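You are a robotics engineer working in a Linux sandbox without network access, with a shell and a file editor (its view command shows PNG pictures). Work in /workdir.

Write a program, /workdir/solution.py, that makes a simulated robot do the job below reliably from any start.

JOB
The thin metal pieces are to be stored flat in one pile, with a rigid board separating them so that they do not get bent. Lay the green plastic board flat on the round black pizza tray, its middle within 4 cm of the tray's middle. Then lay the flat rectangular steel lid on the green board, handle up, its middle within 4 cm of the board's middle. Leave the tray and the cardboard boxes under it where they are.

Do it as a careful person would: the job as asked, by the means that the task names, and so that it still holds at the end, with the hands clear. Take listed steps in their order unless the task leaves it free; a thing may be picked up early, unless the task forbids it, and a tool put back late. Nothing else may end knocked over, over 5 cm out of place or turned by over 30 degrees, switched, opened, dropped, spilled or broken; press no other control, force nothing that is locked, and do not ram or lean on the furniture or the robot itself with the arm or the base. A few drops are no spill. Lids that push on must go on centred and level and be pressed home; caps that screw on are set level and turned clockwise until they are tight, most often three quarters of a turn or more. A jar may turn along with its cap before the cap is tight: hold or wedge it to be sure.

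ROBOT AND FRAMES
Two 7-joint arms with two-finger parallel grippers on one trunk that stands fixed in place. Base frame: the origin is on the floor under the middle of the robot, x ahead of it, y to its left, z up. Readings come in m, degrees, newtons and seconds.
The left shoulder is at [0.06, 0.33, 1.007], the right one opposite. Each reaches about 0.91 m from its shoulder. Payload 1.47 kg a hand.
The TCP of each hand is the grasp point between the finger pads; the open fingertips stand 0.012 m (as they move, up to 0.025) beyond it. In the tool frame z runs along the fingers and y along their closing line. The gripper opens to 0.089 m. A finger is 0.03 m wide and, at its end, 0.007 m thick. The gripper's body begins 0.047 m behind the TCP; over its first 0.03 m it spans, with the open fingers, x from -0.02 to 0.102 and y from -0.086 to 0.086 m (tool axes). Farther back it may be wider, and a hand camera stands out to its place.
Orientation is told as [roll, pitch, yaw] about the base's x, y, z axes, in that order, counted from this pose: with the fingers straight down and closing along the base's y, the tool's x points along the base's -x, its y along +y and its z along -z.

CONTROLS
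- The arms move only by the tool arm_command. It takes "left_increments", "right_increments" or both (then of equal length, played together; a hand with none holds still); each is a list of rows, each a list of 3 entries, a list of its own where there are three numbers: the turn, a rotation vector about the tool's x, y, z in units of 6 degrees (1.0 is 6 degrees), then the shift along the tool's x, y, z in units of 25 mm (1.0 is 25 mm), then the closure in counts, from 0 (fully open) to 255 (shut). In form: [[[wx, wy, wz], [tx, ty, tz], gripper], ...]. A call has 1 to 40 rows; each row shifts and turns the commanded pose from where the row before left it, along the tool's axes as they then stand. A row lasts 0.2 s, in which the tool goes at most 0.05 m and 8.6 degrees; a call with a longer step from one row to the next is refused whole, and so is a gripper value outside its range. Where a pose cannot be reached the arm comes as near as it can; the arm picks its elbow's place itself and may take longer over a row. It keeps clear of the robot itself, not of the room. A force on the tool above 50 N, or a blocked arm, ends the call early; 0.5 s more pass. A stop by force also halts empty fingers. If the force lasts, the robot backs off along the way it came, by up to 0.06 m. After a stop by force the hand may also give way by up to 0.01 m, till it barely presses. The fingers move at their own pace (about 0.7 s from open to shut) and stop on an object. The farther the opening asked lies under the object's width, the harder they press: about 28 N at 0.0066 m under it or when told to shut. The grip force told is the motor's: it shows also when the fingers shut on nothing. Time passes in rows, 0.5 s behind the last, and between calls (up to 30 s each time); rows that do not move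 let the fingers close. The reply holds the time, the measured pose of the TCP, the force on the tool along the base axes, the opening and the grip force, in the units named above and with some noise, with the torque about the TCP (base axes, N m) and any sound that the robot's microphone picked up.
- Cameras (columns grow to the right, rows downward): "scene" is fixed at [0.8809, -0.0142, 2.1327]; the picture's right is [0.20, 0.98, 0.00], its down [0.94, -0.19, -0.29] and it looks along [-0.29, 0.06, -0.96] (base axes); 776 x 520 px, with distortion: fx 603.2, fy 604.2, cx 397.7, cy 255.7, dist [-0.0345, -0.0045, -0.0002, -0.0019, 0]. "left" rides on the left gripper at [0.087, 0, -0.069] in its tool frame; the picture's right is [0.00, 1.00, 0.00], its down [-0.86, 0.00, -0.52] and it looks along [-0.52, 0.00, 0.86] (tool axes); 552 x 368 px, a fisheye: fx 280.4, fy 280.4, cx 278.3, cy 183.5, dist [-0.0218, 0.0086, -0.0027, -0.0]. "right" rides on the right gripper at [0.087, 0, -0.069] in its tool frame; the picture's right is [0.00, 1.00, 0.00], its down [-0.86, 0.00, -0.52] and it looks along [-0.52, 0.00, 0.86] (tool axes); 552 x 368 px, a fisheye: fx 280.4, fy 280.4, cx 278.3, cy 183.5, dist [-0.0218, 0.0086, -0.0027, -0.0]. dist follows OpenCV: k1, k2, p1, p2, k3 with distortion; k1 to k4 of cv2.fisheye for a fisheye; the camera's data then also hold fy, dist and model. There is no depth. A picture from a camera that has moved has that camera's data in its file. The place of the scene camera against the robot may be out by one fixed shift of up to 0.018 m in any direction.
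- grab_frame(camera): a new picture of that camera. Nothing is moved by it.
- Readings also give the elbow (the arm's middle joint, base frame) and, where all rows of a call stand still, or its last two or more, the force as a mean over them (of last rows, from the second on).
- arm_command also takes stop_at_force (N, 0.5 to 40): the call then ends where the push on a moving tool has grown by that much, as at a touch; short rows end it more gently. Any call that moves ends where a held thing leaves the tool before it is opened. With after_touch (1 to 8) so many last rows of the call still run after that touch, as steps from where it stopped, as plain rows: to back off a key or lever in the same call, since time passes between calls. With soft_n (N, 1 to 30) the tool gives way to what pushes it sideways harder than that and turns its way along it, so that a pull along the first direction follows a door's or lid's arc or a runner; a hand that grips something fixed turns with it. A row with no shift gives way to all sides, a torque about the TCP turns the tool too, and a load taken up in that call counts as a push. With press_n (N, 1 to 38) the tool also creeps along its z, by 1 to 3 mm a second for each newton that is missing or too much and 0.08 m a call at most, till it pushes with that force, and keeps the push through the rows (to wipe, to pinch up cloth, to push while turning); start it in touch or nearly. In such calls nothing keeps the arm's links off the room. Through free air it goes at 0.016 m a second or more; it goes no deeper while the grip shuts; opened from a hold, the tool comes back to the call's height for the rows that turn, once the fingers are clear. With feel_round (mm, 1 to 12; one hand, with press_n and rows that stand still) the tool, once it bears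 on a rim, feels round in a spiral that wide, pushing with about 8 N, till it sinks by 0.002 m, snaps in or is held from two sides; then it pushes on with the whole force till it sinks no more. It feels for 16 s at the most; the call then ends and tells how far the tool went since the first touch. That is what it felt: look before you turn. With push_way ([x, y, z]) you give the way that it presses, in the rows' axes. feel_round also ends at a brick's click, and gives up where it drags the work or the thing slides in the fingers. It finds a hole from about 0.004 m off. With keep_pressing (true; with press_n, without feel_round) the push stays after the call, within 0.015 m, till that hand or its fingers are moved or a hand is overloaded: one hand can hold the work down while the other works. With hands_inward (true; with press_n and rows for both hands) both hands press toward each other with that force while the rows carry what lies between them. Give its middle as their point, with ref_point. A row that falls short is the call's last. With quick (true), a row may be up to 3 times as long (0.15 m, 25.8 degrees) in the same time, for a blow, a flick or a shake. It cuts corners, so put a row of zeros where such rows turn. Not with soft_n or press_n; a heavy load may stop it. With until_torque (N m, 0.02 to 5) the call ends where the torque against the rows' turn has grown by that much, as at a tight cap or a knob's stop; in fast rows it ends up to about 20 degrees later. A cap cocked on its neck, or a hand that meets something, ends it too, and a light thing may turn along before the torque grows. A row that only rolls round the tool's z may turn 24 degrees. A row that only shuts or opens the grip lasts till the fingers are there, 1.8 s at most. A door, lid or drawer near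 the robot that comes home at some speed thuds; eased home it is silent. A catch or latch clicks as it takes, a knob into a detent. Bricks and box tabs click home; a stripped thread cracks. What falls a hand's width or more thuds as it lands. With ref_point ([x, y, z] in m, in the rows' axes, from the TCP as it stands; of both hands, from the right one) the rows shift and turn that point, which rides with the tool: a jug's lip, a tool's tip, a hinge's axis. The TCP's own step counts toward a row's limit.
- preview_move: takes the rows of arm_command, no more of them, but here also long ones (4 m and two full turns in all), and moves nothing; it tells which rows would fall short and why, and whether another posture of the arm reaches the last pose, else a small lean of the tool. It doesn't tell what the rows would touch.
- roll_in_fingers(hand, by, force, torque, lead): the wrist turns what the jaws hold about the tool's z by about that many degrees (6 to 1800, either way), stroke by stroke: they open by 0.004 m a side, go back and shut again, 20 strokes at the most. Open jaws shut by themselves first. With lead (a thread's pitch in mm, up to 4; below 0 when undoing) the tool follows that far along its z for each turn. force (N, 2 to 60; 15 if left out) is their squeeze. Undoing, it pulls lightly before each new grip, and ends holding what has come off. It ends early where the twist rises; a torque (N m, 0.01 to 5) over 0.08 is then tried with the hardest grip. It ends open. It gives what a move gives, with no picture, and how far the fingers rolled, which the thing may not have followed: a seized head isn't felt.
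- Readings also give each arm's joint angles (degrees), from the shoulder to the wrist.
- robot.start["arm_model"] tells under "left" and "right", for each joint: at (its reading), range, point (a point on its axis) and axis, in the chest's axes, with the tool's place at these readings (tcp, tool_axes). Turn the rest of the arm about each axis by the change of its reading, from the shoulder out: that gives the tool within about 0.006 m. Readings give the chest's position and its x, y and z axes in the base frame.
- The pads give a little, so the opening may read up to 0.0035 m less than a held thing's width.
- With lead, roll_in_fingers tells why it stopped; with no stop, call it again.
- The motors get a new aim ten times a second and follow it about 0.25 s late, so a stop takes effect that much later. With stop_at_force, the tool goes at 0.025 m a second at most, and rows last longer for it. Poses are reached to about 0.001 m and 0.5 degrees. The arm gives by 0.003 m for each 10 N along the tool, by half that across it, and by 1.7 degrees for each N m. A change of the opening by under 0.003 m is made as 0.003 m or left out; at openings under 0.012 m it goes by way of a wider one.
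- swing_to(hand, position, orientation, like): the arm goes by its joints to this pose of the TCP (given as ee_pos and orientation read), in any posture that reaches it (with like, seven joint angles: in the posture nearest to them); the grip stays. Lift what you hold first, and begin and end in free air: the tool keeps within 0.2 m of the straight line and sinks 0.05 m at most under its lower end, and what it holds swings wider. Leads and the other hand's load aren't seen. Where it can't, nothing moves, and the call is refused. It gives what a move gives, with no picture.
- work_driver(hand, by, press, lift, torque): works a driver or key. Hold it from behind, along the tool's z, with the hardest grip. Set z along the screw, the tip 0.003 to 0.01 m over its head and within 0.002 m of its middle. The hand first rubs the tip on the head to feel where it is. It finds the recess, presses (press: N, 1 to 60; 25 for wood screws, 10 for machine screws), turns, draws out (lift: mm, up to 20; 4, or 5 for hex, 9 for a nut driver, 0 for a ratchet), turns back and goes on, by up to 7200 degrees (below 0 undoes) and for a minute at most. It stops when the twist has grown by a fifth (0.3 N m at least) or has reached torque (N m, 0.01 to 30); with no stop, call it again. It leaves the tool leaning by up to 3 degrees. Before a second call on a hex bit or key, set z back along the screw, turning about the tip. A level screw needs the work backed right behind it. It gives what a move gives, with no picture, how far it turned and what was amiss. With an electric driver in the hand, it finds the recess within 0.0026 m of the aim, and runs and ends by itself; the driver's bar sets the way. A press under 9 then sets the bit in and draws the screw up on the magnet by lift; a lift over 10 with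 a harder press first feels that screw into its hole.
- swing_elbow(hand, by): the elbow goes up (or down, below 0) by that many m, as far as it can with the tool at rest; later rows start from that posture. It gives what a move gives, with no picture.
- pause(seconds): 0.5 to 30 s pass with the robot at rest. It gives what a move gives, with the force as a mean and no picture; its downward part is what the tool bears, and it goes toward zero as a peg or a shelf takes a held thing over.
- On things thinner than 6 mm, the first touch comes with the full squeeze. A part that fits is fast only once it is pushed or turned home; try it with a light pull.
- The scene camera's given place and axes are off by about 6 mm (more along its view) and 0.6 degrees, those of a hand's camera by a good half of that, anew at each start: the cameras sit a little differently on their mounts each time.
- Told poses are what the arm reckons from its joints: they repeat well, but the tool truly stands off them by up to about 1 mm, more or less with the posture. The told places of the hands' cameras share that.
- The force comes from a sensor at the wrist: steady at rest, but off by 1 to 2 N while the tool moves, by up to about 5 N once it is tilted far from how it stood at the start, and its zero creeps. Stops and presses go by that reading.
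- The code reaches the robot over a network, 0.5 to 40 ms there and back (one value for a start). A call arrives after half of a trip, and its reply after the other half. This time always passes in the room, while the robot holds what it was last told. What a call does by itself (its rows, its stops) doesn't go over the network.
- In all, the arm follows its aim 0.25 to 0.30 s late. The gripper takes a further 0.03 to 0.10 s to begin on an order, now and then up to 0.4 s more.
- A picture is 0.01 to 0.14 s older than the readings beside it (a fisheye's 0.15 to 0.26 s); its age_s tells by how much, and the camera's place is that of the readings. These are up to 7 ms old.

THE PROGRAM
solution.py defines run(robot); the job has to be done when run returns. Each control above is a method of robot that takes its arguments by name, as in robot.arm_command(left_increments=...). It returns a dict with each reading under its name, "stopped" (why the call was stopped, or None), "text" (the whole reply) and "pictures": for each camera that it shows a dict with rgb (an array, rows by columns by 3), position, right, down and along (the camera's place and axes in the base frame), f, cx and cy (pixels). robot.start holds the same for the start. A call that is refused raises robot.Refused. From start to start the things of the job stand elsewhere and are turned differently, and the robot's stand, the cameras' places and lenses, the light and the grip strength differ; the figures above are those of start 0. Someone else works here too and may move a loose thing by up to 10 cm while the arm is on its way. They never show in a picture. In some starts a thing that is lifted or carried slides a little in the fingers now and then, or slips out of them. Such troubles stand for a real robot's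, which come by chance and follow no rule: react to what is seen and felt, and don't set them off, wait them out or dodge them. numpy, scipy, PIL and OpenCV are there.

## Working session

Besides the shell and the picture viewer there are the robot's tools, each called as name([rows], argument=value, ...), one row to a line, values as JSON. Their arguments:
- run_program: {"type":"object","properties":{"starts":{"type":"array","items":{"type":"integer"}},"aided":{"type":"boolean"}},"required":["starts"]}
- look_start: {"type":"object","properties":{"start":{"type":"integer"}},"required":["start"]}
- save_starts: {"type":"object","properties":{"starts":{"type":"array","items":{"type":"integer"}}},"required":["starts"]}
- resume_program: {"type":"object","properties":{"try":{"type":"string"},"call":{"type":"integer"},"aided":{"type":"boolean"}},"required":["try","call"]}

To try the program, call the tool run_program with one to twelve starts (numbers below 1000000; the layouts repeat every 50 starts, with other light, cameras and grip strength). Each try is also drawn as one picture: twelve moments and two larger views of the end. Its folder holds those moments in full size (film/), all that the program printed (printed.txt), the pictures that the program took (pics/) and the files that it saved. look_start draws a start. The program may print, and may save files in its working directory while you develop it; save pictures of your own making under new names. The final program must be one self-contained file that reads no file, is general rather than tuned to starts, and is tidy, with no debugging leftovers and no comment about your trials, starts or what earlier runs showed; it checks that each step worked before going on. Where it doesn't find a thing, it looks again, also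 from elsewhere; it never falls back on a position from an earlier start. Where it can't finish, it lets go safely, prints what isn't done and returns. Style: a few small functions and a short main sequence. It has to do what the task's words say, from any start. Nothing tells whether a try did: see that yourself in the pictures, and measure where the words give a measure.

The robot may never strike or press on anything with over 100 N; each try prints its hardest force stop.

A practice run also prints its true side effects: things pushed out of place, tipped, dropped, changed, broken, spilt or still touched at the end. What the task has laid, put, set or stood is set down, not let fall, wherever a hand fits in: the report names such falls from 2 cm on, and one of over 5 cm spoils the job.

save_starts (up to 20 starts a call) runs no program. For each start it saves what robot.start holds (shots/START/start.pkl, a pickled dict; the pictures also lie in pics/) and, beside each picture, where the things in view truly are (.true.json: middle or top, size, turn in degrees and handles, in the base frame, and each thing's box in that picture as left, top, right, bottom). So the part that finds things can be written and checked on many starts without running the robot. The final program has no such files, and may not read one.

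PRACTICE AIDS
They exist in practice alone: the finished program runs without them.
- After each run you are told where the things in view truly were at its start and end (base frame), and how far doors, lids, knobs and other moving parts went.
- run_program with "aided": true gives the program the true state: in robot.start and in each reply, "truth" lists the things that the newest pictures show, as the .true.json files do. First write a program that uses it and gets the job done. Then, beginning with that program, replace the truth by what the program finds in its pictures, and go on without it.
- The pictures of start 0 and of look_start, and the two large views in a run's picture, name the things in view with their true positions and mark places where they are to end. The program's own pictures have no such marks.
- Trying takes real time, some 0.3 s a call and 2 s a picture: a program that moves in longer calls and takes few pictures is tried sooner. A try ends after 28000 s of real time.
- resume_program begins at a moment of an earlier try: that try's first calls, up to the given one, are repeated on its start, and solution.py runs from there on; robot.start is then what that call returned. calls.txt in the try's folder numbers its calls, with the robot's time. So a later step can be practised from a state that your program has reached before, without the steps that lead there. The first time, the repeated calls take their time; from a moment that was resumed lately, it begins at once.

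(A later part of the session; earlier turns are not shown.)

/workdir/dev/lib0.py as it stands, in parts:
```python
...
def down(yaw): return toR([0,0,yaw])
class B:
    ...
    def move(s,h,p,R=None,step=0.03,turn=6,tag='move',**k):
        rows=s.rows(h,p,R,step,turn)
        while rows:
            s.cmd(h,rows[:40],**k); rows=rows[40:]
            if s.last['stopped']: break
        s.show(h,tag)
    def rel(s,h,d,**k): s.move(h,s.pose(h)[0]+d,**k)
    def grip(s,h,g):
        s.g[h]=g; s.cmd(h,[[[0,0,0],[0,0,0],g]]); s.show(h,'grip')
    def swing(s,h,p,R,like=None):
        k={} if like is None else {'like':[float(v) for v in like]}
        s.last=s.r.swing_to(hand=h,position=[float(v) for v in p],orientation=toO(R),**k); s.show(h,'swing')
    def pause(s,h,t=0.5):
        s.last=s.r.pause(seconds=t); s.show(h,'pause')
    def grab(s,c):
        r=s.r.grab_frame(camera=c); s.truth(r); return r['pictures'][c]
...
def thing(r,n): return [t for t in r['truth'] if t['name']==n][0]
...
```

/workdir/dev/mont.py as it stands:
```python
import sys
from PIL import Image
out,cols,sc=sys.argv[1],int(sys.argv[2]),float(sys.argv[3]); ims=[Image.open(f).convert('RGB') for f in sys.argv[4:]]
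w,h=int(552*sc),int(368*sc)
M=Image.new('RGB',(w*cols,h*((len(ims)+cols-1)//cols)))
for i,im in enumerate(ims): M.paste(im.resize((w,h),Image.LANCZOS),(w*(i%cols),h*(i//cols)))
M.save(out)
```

View /workdir/pics/a.png

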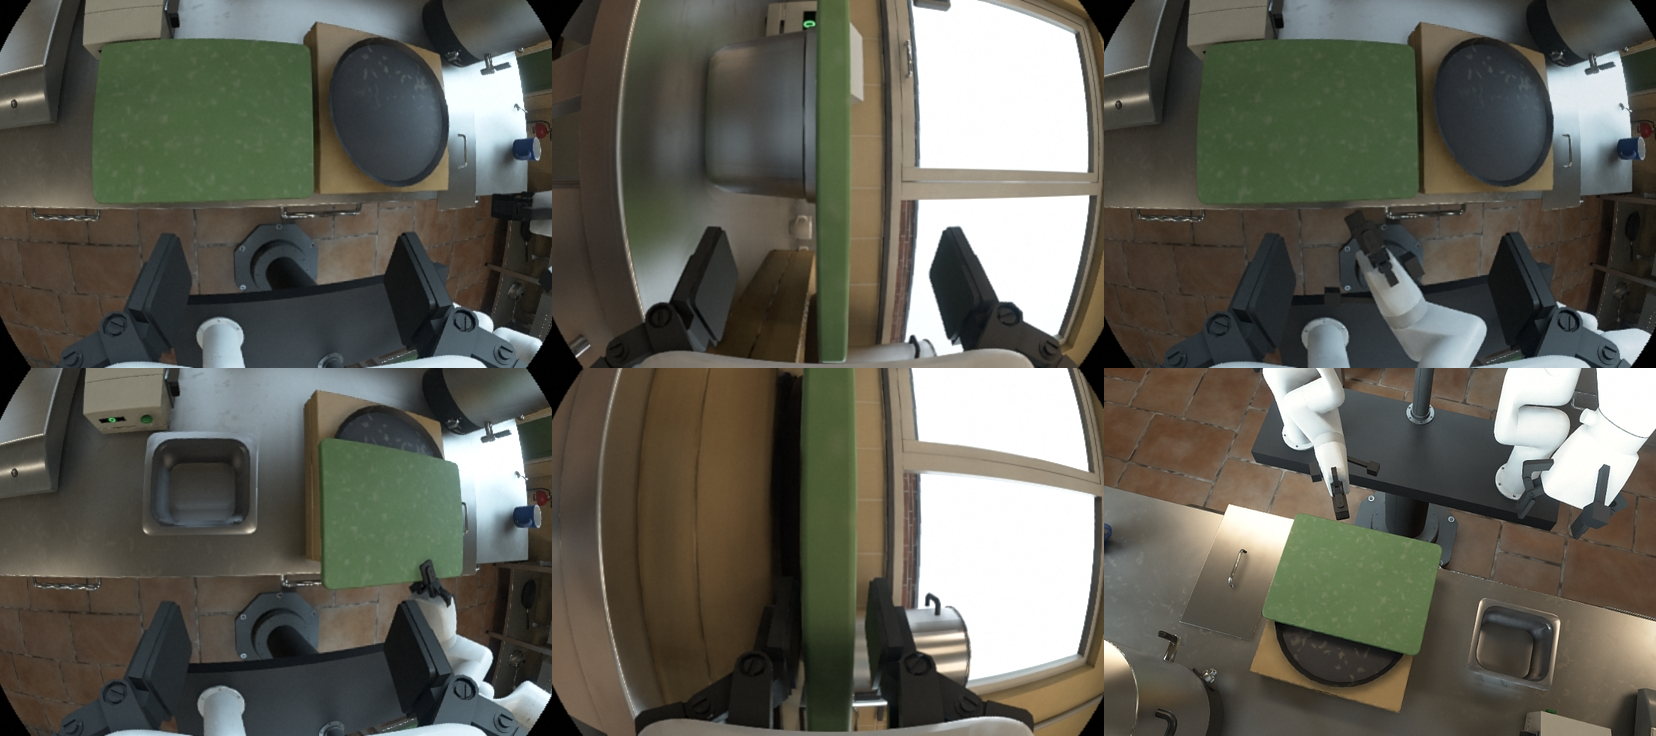

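```bash
cd /workdir/dev; cat >> lib0.py <<'E'
def tilted(n,a,cam):
    n=np.array([n[0],n[1],0.]); a=np.radians(a)
    z=-n*np.sin(a)-np.array([0,0,np.cos(a)]); x=cam*np.cross([0,0,1],n)
    return np.c_[x,np.cross(z,x),z]
E
cat > e4.py <<'E'
def run(robot):
    b=B(robot); h='right'
    b.last=robot.pause(seconds=0.5); b.g[h]=170
    s=robot.grab_frame(camera='scene')
    c=np.array(thing(s,'prep board')['centre']); t=np.array(thing(s,'pizza tray')['centre']); lid=thing(s,'pan lid')
    b.rel(h,[0.02,0.03,0.14]); b.grip(h,0)
    x0=c[0]-0.125-0.015
    b.swing(h,[x0-0.02,c[1],1.13],down(0),[40,0,0,100,0,90,-140])
    b.move(h,[x0-0.02,c[1],0.995],down(0)); b.grab('left')
    b.move(h,[x0+0.03,c[1],0.995],down(0),step=0.005); b.grab('scene')
    b.move(h,[t[0]-0.14,c[1],0.995],down(0),step=0.005); b.grab('scene')
    b.rel(h,[-0.02,0,0]); b.rel(h,[0,0,0.12]); b.grab('left')
    l=np.array(lid['handles'][0]); a=np.radians(lid['yaw'])
    n=np.array([np.cos(a),np.sin(a)]); n*=np.sign(n@[-1,-0.4])
    R=tilted(n,22,-1)
    print(R)
    b.g[h]=100
    b.swing(h,l+[0,0,0.2],R,[0,0,0,100,0,90,0]); b.grab('right')
    b.move(h,l-R[:,2]*0.12,R); b.grab('right')
    b.move(h,l-R[:,2]*0.06,R); b.grab('right')
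    b.move(h,l-R[:,2]*0.02,R); b.grab('right')
    b.move(h,l+R[:,2]*0.02,R,step=0.002,stop_at_force=3); b.pause(h); b.grab('right')
    b.move(h,l+[0,0,0.003],R)
    b.grip(h,255); b.grab('scene'); b.grab('right')
    b.rel(h,[0,-0.03,0.02],step=0.01); b.pause(h); b.grab('scene')
    b.rel(h,[0,0,0.13],step=0.02); b.pause(h); b.grab('scene'); b.grab('right')
    R2=tilted([-1,0],22,-1)
    b.move(h,[t[0],t[1],1.06],R2,step=0.015,turn=4); b.pause(h); b.grab('scene'); b.grab('left')
    b.move(h,[t[0],t[1],1.02],R2,step=0.002,stop_at_force=4); b.pause(h); b.grab('scene')
    b.grip(h,130); b.grab('scene')
    b.rel(h,-R2[:,2]*0.12); b.grab('scene'); b.grab('right'); b.grab('left')
E
cat lib0.py e4.py > ../solution.py
```

```text
(no output)
```

resume_program(try="005_start10", call=27, aided=true)

```text
start 10: the program ran to its end; ended at 83 s after 51 calls; force stops 0; side effects: none; picture: runs/006_start10/film.png
truly, at the start (base frame, m): prep board middle [0.581, 0.347, 0.989], turned 91.0 degrees; pizza tray middle [0.62, -0.01, 0.969], turned 90.0 degrees; pan lid middle [0.558, -0.303, 0.898], turned -90.0 degrees; pizza box middle [0.62, -0.01, 0.94], turned 90.0 degrees; pizza box middle [0.62, -0.01, 0.9], turned 90.0 degrees; water urn tap lever middle [0.765, -0.32, 1.053], turned to 0.0 degrees (shut 0.0, open 60.0)
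truly, at the end (base frame, m): prep board middle [0.621, -0.011, 0.986], turned 90.0 degrees; pizza tray middle [0.622, -0.01, 0.969], turned 90.0 degrees; pan lid middle [0.548, -0.211, 0.994], turned -133.0 degrees; pizza box middle [0.621, -0.01, 0.94], turned 90.0 degrees; pizza box middle [0.62, -0.01, 0.9], turned 90.0 degrees; water urn tap lever middle [0.765, -0.32, 1.053], turned to 0.0 degrees (shut 0.0, open 60.0); water urn heat dial middle [0.812, -0.26, 0.931], turned to 180.0 degrees (shut 180.0, open 0.0); small steel pan middle [0.588, 0.35, 0.93], turned 90.0 degrees; garnish drawer middle [0.563, -0.45, 0.734], slid to 0.0 (shut 0.0, open 0.32); water urn middle [0.895, -0.32, 1.075], turned -90.0 degrees; cup drawer middle [0.563, 0.07, 0.734], slid to 0.0 (shut 0.0, open 0.32); label printer print button middle [0.703, 0.45, 0.955], slid to -0.0 (shut 0.0, open 0.004)
truly, parts that move: water urn tap lever turns from 0 (shut) to 60 (open) degrees: 0 at the start, 0 to 0 on the way, 0 at the end; label printer print button slides from 0 (shut) to 4 (open) mm: -0 at the start, -0 to -0 on the way, -0 at the end; cup drawer slides from 0 (shut) to 320 (open) mm: 0 at the start, 0 to 0 on the way, 0 at the end; label printer roll cover turns from 0 (shut) to 100 (open) degrees: 0 at the start, 0 to 0 on the way, 0 at the end; water urn heat dial turns from 180 (shut) to 0 (open) degrees: 180 at the start, 180 to 180 on the way, 180 at the end; garnish drawer slides from 0 (shut) to 320 (open) mm: 0 at the start, 0 to 0 on the way, 0 at the end
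 t 70.9 right [ 0.5775 -0.2254  1.0619] z [ 0.194  0.322 -0.926] y [0.458 0.806 0.376] F [0.2, -0.5, -1.9] M [0.05, 0.04, 0.03] gap 0.0076 25.7 q [-114.9, -75.3, 57.5, 102.0, 91.4, 120.9, 175.0] stop None
     T prep board [0.621, -0.011, 0.986] 90.0 0 [0.977, 0.995]
     T pizza tray [0.622, -0.01, 0.969] 90.0 0 [0.96, 0.977]
     T pan lid [0.578, -0.223, 1.044] -119.0 1 [1.024, 1.064]
     T prep board [0.621, -0.011, 0.986] 90.0 0 [0.977, 0.995]
     T pizza tray [0.622, -0.01, 0.969] 90.0 0 [0.96, 0.977]
     T pan lid [0.578, -0.223, 1.044] -119.0 1 [1.024, 1.064]
move t 80.0 right [ 0.5485 -0.1975  1.0311] z [ 0.191  0.29  -0.938] y [0.464 0.815 0.347] F [-0.1, -0.1, 0.5] M [0.1, 0.17, 0.02] gap 0.0076 26.7 q [-104.4, -77.9, 58.4, 110.8, 88.0, 115.9, 175.5] stop stopped in row 26 (right hand): the force on the tool changed by as much as was asked; the commanded pose now lies on the row's line, as far along as the tool got
pause t 81.0 right [ 0.5486 -0.1977  1.0311] z [ 0.192  0.289 -0.938] y [0.464 0.815 0.347] F [0.1, -0.1, 0.4] M [0.09, 0.15, 0.02] gap 0.0076 26.1 q [-104.4, -77.9, 58.4, 110.8, 88.0, 115.9, 175.5] stop None
     T prep board [0.621, -0.011, 0.986] 90.0 0 [0.977, 0.995]
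     T pizza tray [0.622, -0.01, 0.969] 90.0 0 [0.96, 0.977]
     T pan lid [0.55, -0.196, 1.013] -119.0 1 [0.993, 1.034]
grip t 82.2 right [ 0.5486 -0.1979  1.0306] z [ 0.195  0.282 -0.939] y [0.464 0.817 0.342] F [-0.2, -1.6, 0.9] M [0.02, 0.03, -0.02] gap 0.0439 0.1 q [-104.2, -78.3, 58.3, 110.9, 87.9, 115.6, 175.5] stop None
     T prep board [0.621, -0.011, 0.986] 90.0 0 [0.977, 0.995]
     T pizza tray [0.622, -0.01, 0.969] 90.0 0 [0.96, 0.977]
     T pan lid [0.55, -0.203, 0.998] -126.0 40 [0.884, 1.113]
move t 83.1 right [ 0.5395 -0.197   1.0515] z [ 0.191  0.283 -0.94 ] y [0.456 0.822 0.34 ] F [0.5, -0.6, 0.6] M [0.06, 0.08, 0.03] gap 0.0436 0.0 q [-109.0, -83.2, 51.7, 109.6, 91.7, 125.1, 175.3] stop None
     T prep board [0.621, -0.011, 0.986] 90.0 0 [0.977, 0.995]
     T pizza tray [0.622, -0.01, 0.969] 90.0 0 [0.96, 0.977]
     T pan lid [0.548, -0.211, 0.994] -133.0 37 [0.879, 1.109]
     T prep board [0.621, -0.011, 0.986] 90.0 0 [0.977, 0.995]
     T pizza tray [0.622, -0.01, 0.969] 90.0 0 [0.96, 0.977]
     T pan lid [0.548, -0.211, 0.994] -133.0 37 [0.879, 1.109]
     T prep board [0.621, -0.011, 0.986] 90.0 0 [0.977, 0.995]
     T pizza tray [0.622, -0.01, 0.969] 90.0 0 [0.96, 0.977]
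     T pan lid [0.548, -0.211, 0.994] -133.0 37 [0.879, 1.109]
```

```bash
cd /workdir/runs/006_start10; grep -v -e 'pizza tray' -e 'pause' printed.txt | sed 's/ y \[[^]]*\]//;s/stopped in row.*/TOUCH/' | awk '!s[$0]++' | head -36 | cut -c1-230; python3 /workdir/dev/mont.py /workdir/pics/a.png 3 1 $(ls pics/*_right.png | tail -8| head -7) $(ls pics/*left.png | tail -4 | head -2)
```

```text
move t 33.5 right [ 0.401  -0.0607  1.1281] z [ 0.9    0.437 -0.007] F [0.0, -1.0, 0.3] M [-0.02, 0.05, 0.12] gap 0.0295 0.1 q [52.1, -43.6, -9.0, 157.1, -140.6, 31.9, 48.7] stop None
grip t 34.7 right [ 0.401  -0.0606  1.1284] z [ 0.899  0.438 -0.007] F [-0.1, -0.7, 0.3] M [-0.02, 0.04, 0.09] gap 0.0886 0.1 q [52.2, -43.6, -9.0, 157.1, -140.7, 31.9, 48.7] stop None
swing t 39.0 right [ 0.385  -0.0099  1.1299] z [-0.     0.002 -1.   ] F [0.4, -0.3, 0.3] M [0.05, 0.06, -0.01] gap 0.0886 0.0 q [44.9, -3.1, -0.4, 93.7, 0.0, 89.4, -135.6] stop None
move t 40.5 right [ 0.3852 -0.01    0.995 ] z [-0.002  0.    -1.   ] F [0.4, 0.1, 0.3] M [-0.01, 0.07, 0.0] gap 0.0886 0.0 q [44.1, -3.5, 0.4, 116.2, 0.1, 67.3, -135.5] stop None
     T prep board [0.545, -0.01, 0.986] 91.0 0 [0.977, 0.995]
     T pan lid [0.558, -0.303, 0.898] -90.0 0 [0.879, 0.916]
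move t 43.1 right [ 0.4342 -0.0102  0.9957] z [-0.002  0.002 -1.   ] F [-2.5, -0.6, 0.8] M [0.07, 0.07, 0.0] gap 0.0886 0.2 q [41.8, 3.4, -1.4, 108.3, 0.2, 68.4, -139.6] stop None
     T prep board [0.574, -0.011, 0.986] 90.0 0 [0.977, 0.995]
move t 45.6 right [ 0.481  -0.0109  0.9945] z [ 0.002 -0.003 -1.   ] F [-0.8, 0.2, 0.0] M [0.02, 0.08, -0.05] gap 0.0886 0.0 q [39.5, 10.4, -2.5, 99.7, 0.3, 70.0, -143.0] stop None
     T prep board [0.621, -0.011, 0.986] 90.0 0 [0.977, 0.995]
move t 46.4 right [ 0.4611 -0.0107  0.9938] z [ 0.002 -0.007 -1.   ] F [0.6, -0.3, 0.3] M [0.03, 0.1, 0.0] gap 0.0886 0.0 q [40.3, 7.4, -1.7, 103.6, -0.2, 69.2, -141.3] stop None
move t 47.7 right [ 0.4611 -0.0109  1.1138] z [ 0.002 -0.007 -1.   ] F [1.0, 0.0, -0.3] M [0.01, 0.16, 0.0] gap 0.0886 0.1 q [39.3, 8.1, -0.7, 83.0, -0.3, 89.1, -141.4] stop None
[[-1.     -0.     -0.    ]
 [-0.      0.9272  0.3746]
 [ 0.      0.3746 -0.9272]]
swing t 54.0 right [ 0.5582 -0.3032  1.1112] z [ 0.002  0.376 -0.927] F [0.3, -0.5, 0.3] M [0.05, 0.05, 0.02] gap 0.0886 0.1 q [-133.0, -63.2, 61.0, 83.3, 82.8, 134.3, 141.7] stop None
move t 55.3 right [ 0.5571 -0.3478  1.0217] z [ 0.002  0.378 -0.926] F [0.3, -0.4, 0.7] M [0.02, 0.05, 0.03] gap 0.0544 0.1 q [-133.1, -70.9, 65.9, 95.7, 82.3, 128.4, 130.5] stop None
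move t 56.2 right [ 0.5576 -0.3265  0.9673] z [-0.002  0.373 -0.928] F [-0.1, -0.9, 0.4] M [0.08, -0.01, 0.01] gap 0.0544 0.1 q [-128.1, -76.9, 68.3, 103.0, 86.1, 125.2, 130.3] stop None
move t 57.2 right [ 0.5578 -0.3101  0.9295] z [-0.005  0.373 -0.928] F [0.2, -0.1, 0.7] M [-0.01, 0.05, 0.01] gap 0.0544 0.0 q [-124.6, -80.4, 71.0, 107.2, 89.1, 122.6, 130.2] stop None
move t 59.5 right [ 0.5587 -0.3047  0.9176] z [-0.006  0.371 -0.928] F [0.8, -0.1, 1.2] M [0.02, 0.07, 0.05] gap 0.0544 0.1 q [-123.5, -81.0, 72.3, 108.2, 89.8, 121.2, 130.4] stop TOUCH
     T pan lid [0.558, -0.303, 0.898] -90.0 1 [0.878, 0.917]
move t 61.3 right [ 0.5585 -0.3051  0.9163] z [ 0.01   0.37  -0.929] F [1.1, -2.5, 5.5] M [-0.13, 0.1, 0.05] gap 0.0551 1.5 q [-122.8, -81.2, 72.2, 109.2, 90.2, 120.5, 130.6] stop None
grip t 62.4 right [ 0.558  -0.3031  0.9157] z [ 0.008  0.375 -0.927] F [0.5, 0.8, 4.5] M [0.08, 0.08, 0.02] gap 0.0076 26.2 q [-122.6, -81.2, 72.4, 109.4, 90.3, 120.5, 130.7] stop None
     T pan lid [0.558, -0.301, 0.898] -89.0 0 [0.878, 0.917]
move t 63.8 right [ 0.5582 -0.3329  0.9336] z [ 0.007  0.373 -0.928] F [0.3, -0.4, -1.8] M [0.04, 0.04, 0.01] gap 0.0076 25.6 q [-127.0, -78.5, 71.7, 106.5, 87.4, 121.5, 128.3] stop None
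     T pan lid [0.558, -0.331, 0.916] -90.0 0 [0.896, 0.935]
move t 66.7 right [ 0.5583 -0.3339  1.0634] z [ 0.007  0.371 -0.928] F [0.3, -0.5, -1.7] M [0.05, 0.05, 0.02] gap 0.0076 25.8 q [-133.1, -67.0, 63.7, 90.5, 81.3, 130.5, 134.9] stop None
     T pan lid [0.558, -0.331, 1.045] -90.0 0 [1.026, 1.065]
move t 69.9 right [ 0.5773 -0.2253  1.0618] z [ 0.195  0.324 -0.926] F [0.5, -0.1, -1.9] M [0.02, 0.08, 0.02] gap 0.0076 25.8 q [-114.8, -75.2, 57.5, 102.1, 91.4, 120.9, 175.0] stop None
     T pan lid [0.578, -0.223, 1.044] -119.0 1 [1.024, 1.064]
move t 80.0 right [ 0.5485 -0.1975  1.0311] z [ 0.191  0.29  -0.938] F [-0.1, -0.1, 0.5] M [0.1, 0.17, 0.02] gap 0.0076 26.7 q [-104.4, -77.9, 58.4, 110.8, 88.0, 115.9, 175.5] stop TOUCH
     T pan lid [0.55, -0.196, 1.013] -119.0 1 [0.993, 1.034]
grip t 82.2 right [ 0.5486 -0.1979  1.0306] z [ 0.195  0.282 -0.939] F [-0.2, -1.6, 0.9] M [0.02, 0.03, -0.02] gap 0.0439 0.1 q [-104.2, -78.3, 58.3, 110.9, 87.9, 115.6, 175.5] stop None
     T pan lid [0.55, -0.203, 0.998] -126.0 40 [0.884, 1.113]
move t 83.1 right [ 0.5395 -0.197   1.0515] z [ 0.191  0.283 -0.94 ] F [0.5, -0.6, 0.6] M [0.06, 0.08, 0.03] gap 0.0436 0.0 q [-109.0, -83.2, 51.7, 109.6, 91.7, 125.1, 175.3] stop None
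     T pan lid [0.548, -0.211, 0.994] -133.0 37 [0.879, 1.109]
```

View /workdir/pics/a.png

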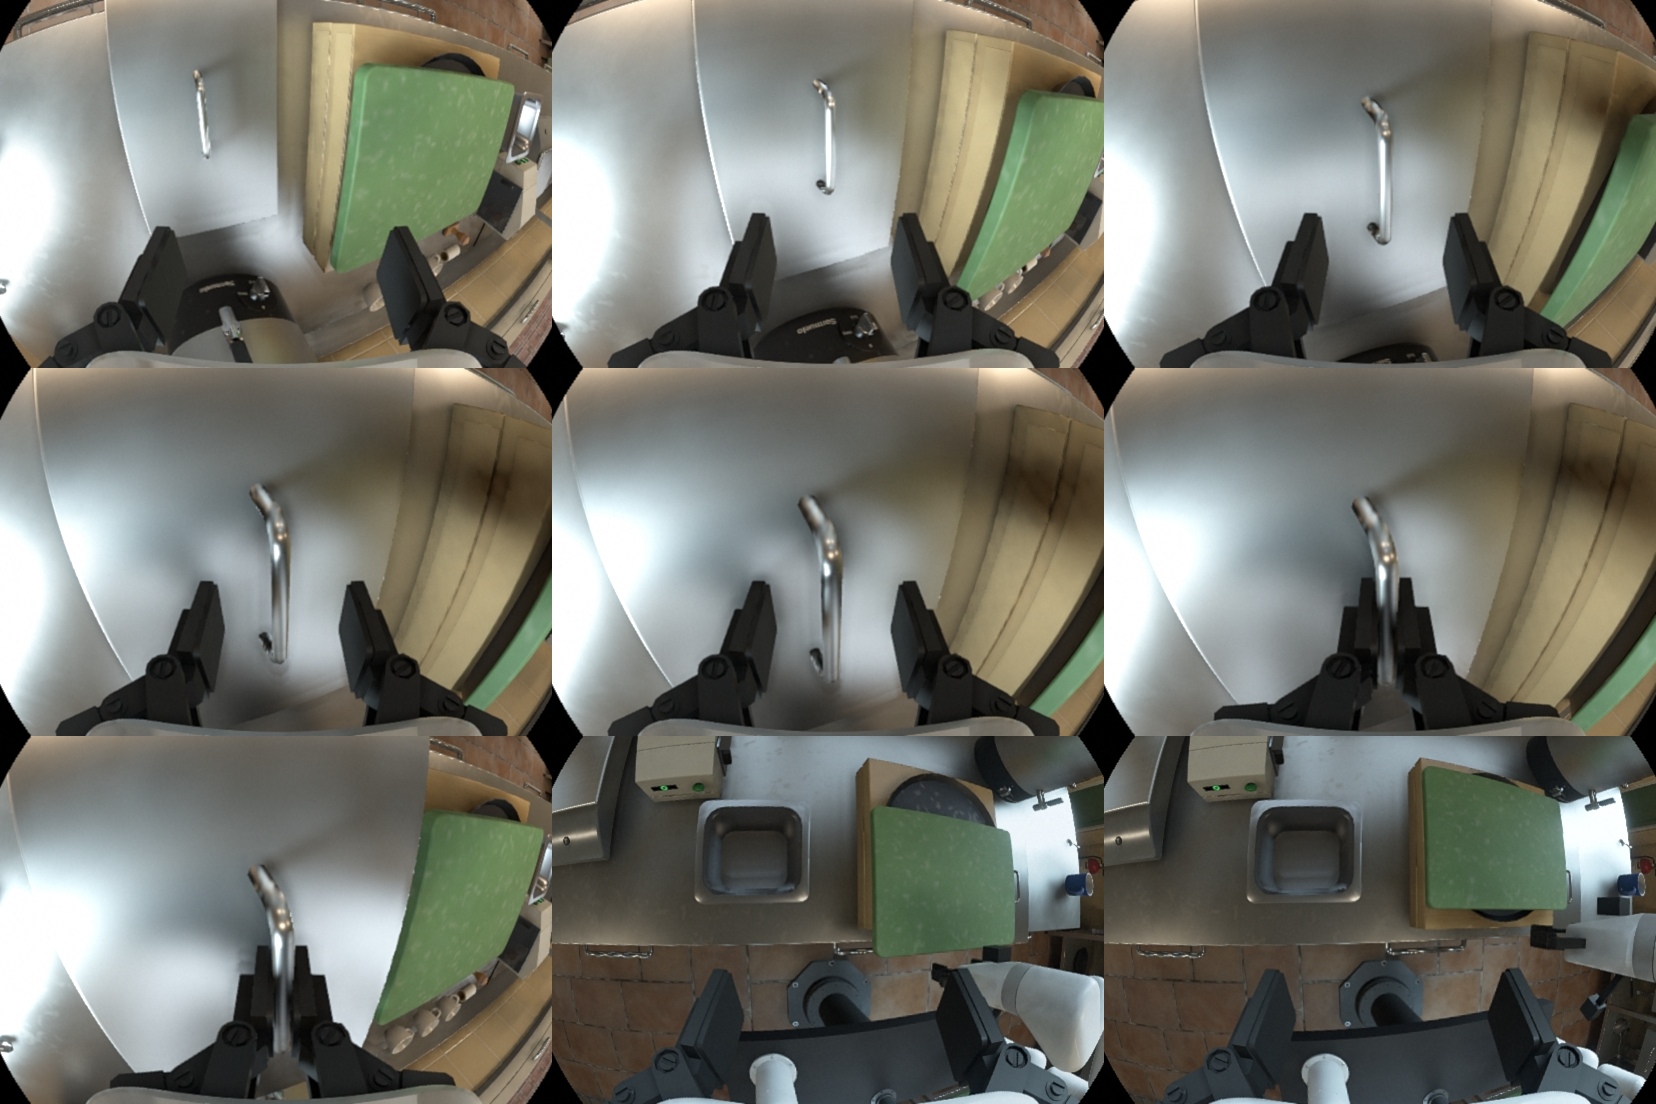

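```bash
cd /workdir/dev; cat > head.py <<'E'
"""Lay the green board on the pizza tray, then lay the steel lid on the board."""
from collections import namedtuple

import cv2
import numpy as np
from scipy.optimize import least_squares
from scipy.spatial.transform import Rotation

# Sizes of the things (m): length, width, thickness.
BOARD = (0.34, 0.25, 0.018)
LID = (0.316, 0.177, 0.005)
TRAY_RADIUS = 0.15
BAR_HEIGHT = 0.026
PILE_HEIGHT = 0.098

FULL_GAP = 0.089
WRIST_LENGTH = 0.247
SHOULDER = {"left": np.array([0.06, 0.33, 1.007]), "right": np.array([0.06, -0.33, 1.007])}
FINGERS_DOWN = np.diag([-1.0, 1.0, -1.0])
AHEAD, LEFT, UP = np.eye(3)

# The middle of a thing's top face, and the heading of its long side in degrees.
Place = namedtuple("Place", "at yaw")


class Trouble(Exception):
    """A step did not work."""


def heading(degrees):
    return np.array([np.cos(np.radians(degrees)), np.sin(np.radians(degrees)), 0.0])


def bearing(vector):
    return np.degrees(np.arctan2(vector[1], vector[0]))


def wrap(degrees, period=360):
    return (degrees + period / 2) % period - period / 2


def turned(degrees):
    return Rotation.from_euler("z", degrees, degrees=True).as_matrix()


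def apart(a, b):
    return np.linalg.norm((a - b)[:2])


E
cat > arm.py <<'E'
# ---------------------------------------------------------------- the arms

class Arm:
    """One arm, moved to poses given in the base frame."""

    def __init__(self, robot, hand):
        self.robot, self.hand, self.state = robot, hand, robot.start
        self.closure = 0

    def read(self, name):
        return np.array(self.state[f"{self.hand}_{name}"])

    @property
    def at(self):
        return self.read("ee_pos")

    @property
    def axes(self):
        return Rotation.from_euler("xyz", self.read("orientation"), degrees=True).as_matrix() @ FINGERS_DOWN

    def rows(self, path, step):
        """Rows that lead in straight lines through the (position, axes) pairs of the path."""
        rows, at, axes = [], self.at, self.axes
        for goal, goal_axes in path:
            turn = Rotation.from_matrix(axes.T @ goal_axes).as_rotvec(degrees=True)
            count = int(max(np.linalg.norm(goal - at) / step, np.linalg.norm(turn) / (250 * step))) + 1
            for k in range(count):
                now = axes @ Rotation.from_rotvec(turn * k / count, degrees=True).as_matrix()
                shift = now.T @ (goal - at) / count
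                rows.append([(turn / count / 6).tolist(), (shift / 0.025).tolist(), self.closure])
            at, axes = goal, goal_axes
        return rows

    def play(self, rows, **options):
        for first in range(0, len(rows), 40):
            self.state = self.robot.arm_command(**{f"{self.hand}_increments": rows[first:first + 40]}, **options)
            if self.state["stopped"]:
                break
        return self.state["stopped"]

    def reaches(self, path):
        reply = self.robot.preview_move(**{f"{self.hand}_increments": self.rows(path, 0.1)[:40]})
        return "every row is in reach" in reply["text"]

    def move(self, at, axes, step=0.025, guard=None):
        """Go straight to a pose; with a guard (N), a push of that size on the way is a fault."""
        stopped = self.play(self.rows([(at, axes)], step), **({"stop_at_force": guard} if guard else {}))
        off = np.degrees(Rotation.from_matrix(self.axes.T @ axes).magnitude())
        if stopped or np.linalg.norm(self.at - at) > 0.008 or off > 4:
            raise Trouble(f"the {self.hand} hand did not get to {at.round(3)}: {stopped or 'out of reach'}")

    def touch(self, at, axes, force):
        """Creep toward a pose until the tool meets something; tells whether it did."""
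        return bool(self.play(self.rows([(at, axes)], 0.002), stop_at_force=force))

    def swing(self, at, axes, like):
        angles = Rotation.from_matrix(axes @ FINGERS_DOWN).as_euler("xyz", degrees=True)
        try:
            self.state = self.robot.swing_to(hand=self.hand, position=at.tolist(), orientation=angles.tolist(),
                                             like=[float(q) for q in like])
        except self.robot.Refused as refusal:
            raise Trouble(f"the {self.hand} arm cannot swing to {at.round(3)}: {refusal}")
        if self.state["stopped"]:
            raise Trouble(f"the {self.hand} arm's swing was stopped: {self.state['stopped']}")

    def set_gap(self, gap):
        self.closure = int(round(255 * (1 - gap / FULL_GAP)))
        self.play([[[0, 0, 0], [0, 0, 0], self.closure]])
        return float(self.read("finger_gap"))

    def load(self):
        """The downward force on the tool at rest."""
        self.state = self.robot.pause(seconds=0.6)
        return -float(self.read("force")[2])


E
cat > e5.py <<'E'
import pickle
LOG=[]
def logwrap(robot):
    class W:
        Refused=robot.Refused; start=robot.start
        def __getattr__(s,n):
            f=getattr(robot,n)
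            def g(**k):
                r=f(**k)
                if n=='grab_frame':
                    c=k['camera']; LOG.append(dict(cam=c,tag=TAG[0],pic=r['pictures'][c],truth=r.get('truth')))
                    print('      see',c,TAG[0],*[f"{t['name'][-5:]} {t['centre']} {t['yaw']} tilt {t['tilt']};" for t in r.get('truth',[]) if t['name'] in('prep board','pan lid','pizza tray')])
                elif n=='preview_move': print('   preview',r['text'][:300])
                else:
                    h=k.get('hand') or ('left' if 'left_increments' in k else 'right')
                    print('  ',n[:5],r['t'],h[0],r[h+'_ee_pos'],'F',r[h+'_force'],'M',r[h+'_moment'],'gap',r[h+'_finger_gap'],'q',[round(q) for q in r[h+'_joint angles']],(r['stopped'] or '')[:110],r.get('sound',''))
                return r
            return g
    return W()
TAG=['']
def tru(robot,name,tag,cams):
    TAG[0]=tag; out=None
    for c in cams:
        r=robot.grab_frame(camera=c)
        for t in r['truth']:
            if t['name']==name: out=t
    c=np.array(out['centre'])
    if name=='pan lid': return Place(c+[0,0,-0.013],out['yaw']+90)
    return Place(c+[0,0,0.009],out['yaw'])
def level(yaw):
    z=heading(yaw); return np.c_[np.cross(UP,z),UP,z]
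def leaning(way,lean,side):
    n=heading(way); a=np.radians(lean)
    z=-n*np.sin(a)-UP*np.cos(a); x=side*np.cross(UP,n)
    return np.c_[x,np.cross(z,x),z]
def viewing(eye,target):
    a=target-eye; a=a/np.linalg.norm(a); r=np.cross(a,AHEAD); r/=np.linalg.norm(r)
    R=Rotation.from_matrix(np.c_[r,np.cross(a,r),a]@np.array([[0,1,0],[-.856,0,-.517],[-.517,0,.856]])).as_matrix()
    return eye-R@[0.087,0,-0.069],R
def job(robot):
    L,A=Arm(robot,'left'),Arm(robot,'right')
    board=tru(robot,'prep board','start',['scene']); tray=tru(robot,'pizza tray','start',['scene'])
    eye=np.array([tray.at[0]-0.1,(board.at[1]*0.8+tray.at[1]*0.2),board.at[2]+0.40])
    L.swing(*viewing(eye,np.array([eye[0]-0.02,eye[1]-0.07,board.at[2]])),[-10,-25,0,95,15,80,0])
    board=tru(robot,'prep board','view',['left'])
    def plan(board):
        yaw=np.clip(np.degrees(np.arcsin((board.at[1]-0.23)/0.37)),0,25)
        R=level(yaw); z=R[:,2]
        return board.at-0.009*UP-z*0.11/abs(np.sin(np.radians(board.yaw-yaw))),R,z
    g,R,z=plan(board)
    A.swing(g-0.055*z+0.11*UP,R,[63,20,11,110,-115,65,45])
    board=tru(robot,'prep board','hover',['left']); g,R,z=plan(board)
    A.move(g-0.055*z,R)
    board=tru(robot,'prep board','pre',['left']); g,R,z=plan(board)
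    A.move(g-0.055*z,R)
    place=g+(tray.at-board.at)*[1,1,0]-0.075*AHEAD
    A.reaches([(g,R),(g+0.018*UP,R),(place+0.018*UP,R),(place,R),(place-0.055*z,R)])
    A.move(g,R,guard=8); A.load(); tru(robot,'prep board','in',['left'])
    A.set_gap(0)
    A.move(g+0.02*UP,R,step=0.004); A.load(); tru(robot,'prep board','lifted',['left'])
    for f in (0.33,0.66,1):
        A.move(g+(place-g)*[1,f,0]+0.02*UP,R,step=0.012); A.load(); board=tru(robot,'prep board','carry',['left'])
    A.touch(place-0.012*UP,R,6); A.load(); zz=A.at[2]
    A.set_gap(0.03); tru(robot,'prep board','set',['left'])
    A.move(A.at-0.055*z,R,step=0.01)
    A.move(A.at+0.14*UP,R); A.set_gap(FULL_GAP)
    board=tru(robot,'prep board','off',['left','scene']); tray=tru(robot,'pizza tray','off',['left'])
    D=FINGERS_DOWN; p=np.array([board.at[0]-0.165,board.at[1],board.at[2]])
    A.swing(p+0.13*UP,D,[40,0,0,100,0,90,-140])
    A.move(p,D); p2=np.array([tray.at[0]-0.14,tray.at[1],p[2]]); A.move(p2,D,step=0.005)
    A.move(p2-0.02*AHEAD,D); A.move(p2-0.02*AHEAD+0.13*UP,D)
    board=tru(robot,'prep board','pushed',['left'])
    lid=tru(robot,'pan lid','lid0',['scene'])
    def lplan(lid):
        way=180+wrap(lid.yaw+90-180-20,180)+20; phi=way-180
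        side=1 if phi>-45 else -1
        return lid.at+BAR_HEIGHT*UP,leaning(way,22,side),side,bearing(lid.at-SHOULDER['right'])+90*side-phi
    g,R,side,q7=lplan(lid)
    A.swing(g+0.24*UP,R,[bearing(g-SHOULDER['right']),20,0,80,0,85,q7]); tru(robot,'pan lid','lid1',['right'])
    A.set_gap(0.05)
    lid=tru(robot,'pan lid','lid1',['scene','right']); g,R,side,q7=lplan(lid)
    A.move(g-0.15*R[:,2],R)
    lid=tru(robot,'pan lid','lid2',['scene','right']); g,R,side,q7=lplan(lid)
    A.move(g-0.07*R[:,2],R)
    lid=tru(robot,'pan lid','lid3',['right']); g,R,side,q7=lplan(lid)
    A.move(g-0.03*R[:,2],R)
    R2=leaning(180,22,side); goal=board.at+0.036*UP
    A.touch(g+0.012*R[:,2],R,3); A.move(A.at+0.002*UP,R); A.load(); tru(robot,'pan lid','lid4',['right'])
    A.set_gap(0); A.move(A.at+0.015*UP,R,step=0.004); A.load()
    ext=0.158*abs(np.sin(np.radians(lid.yaw)))+0.0885*abs(np.cos(np.radians(lid.yaw)))
    p=np.array([min(g[0],tray.at[0]-0.08),min(g[1],board.at[1]-0.17-0.025-ext),A.at[2]]); hi=goal[2]+0.03
    A.reaches([(p,R),(np.r_[p[:2],hi],R),(np.array([p[0],goal[1],hi]),R2),(np.r_[goal[:2],hi],R2),(goal,R2),(goal-0.05*R2[:,2],R2)])
    A.move(p,R,step=0.012); A.move(np.r_[p[:2],hi],R,step=0.012); A.load(); tru(robot,'pan lid','lid5',['right'])
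    A.move(np.array([p[0],goal[1],hi]),R2,step=0.012); A.move(np.r_[goal[:2],hi],R2,step=0.012); A.load(); tru(robot,'pan lid','lid6',['left','right'])
    A.touch(goal-0.015*UP,R2,4); A.load(); A.set_gap(0.03); A.move(A.at-0.06*R2[:,2],R2,step=0.01)
    A.move(A.at+[-0.12,-0.1,0.08],R2); tru(robot,'pan lid','end',['scene','right','left'])
def run(robot):
    robot=logwrap(robot)
    try: job(robot)
    except Trouble as e:
        print('TROUBLE',e); tru(robot,'pan lid','trouble',['scene','left','right'])
    finally: pickle.dump(LOG,open('log.pkl','wb'))
E
cat head.py arm.py e5.py > ../solution.py
```

```text
(no output)
```

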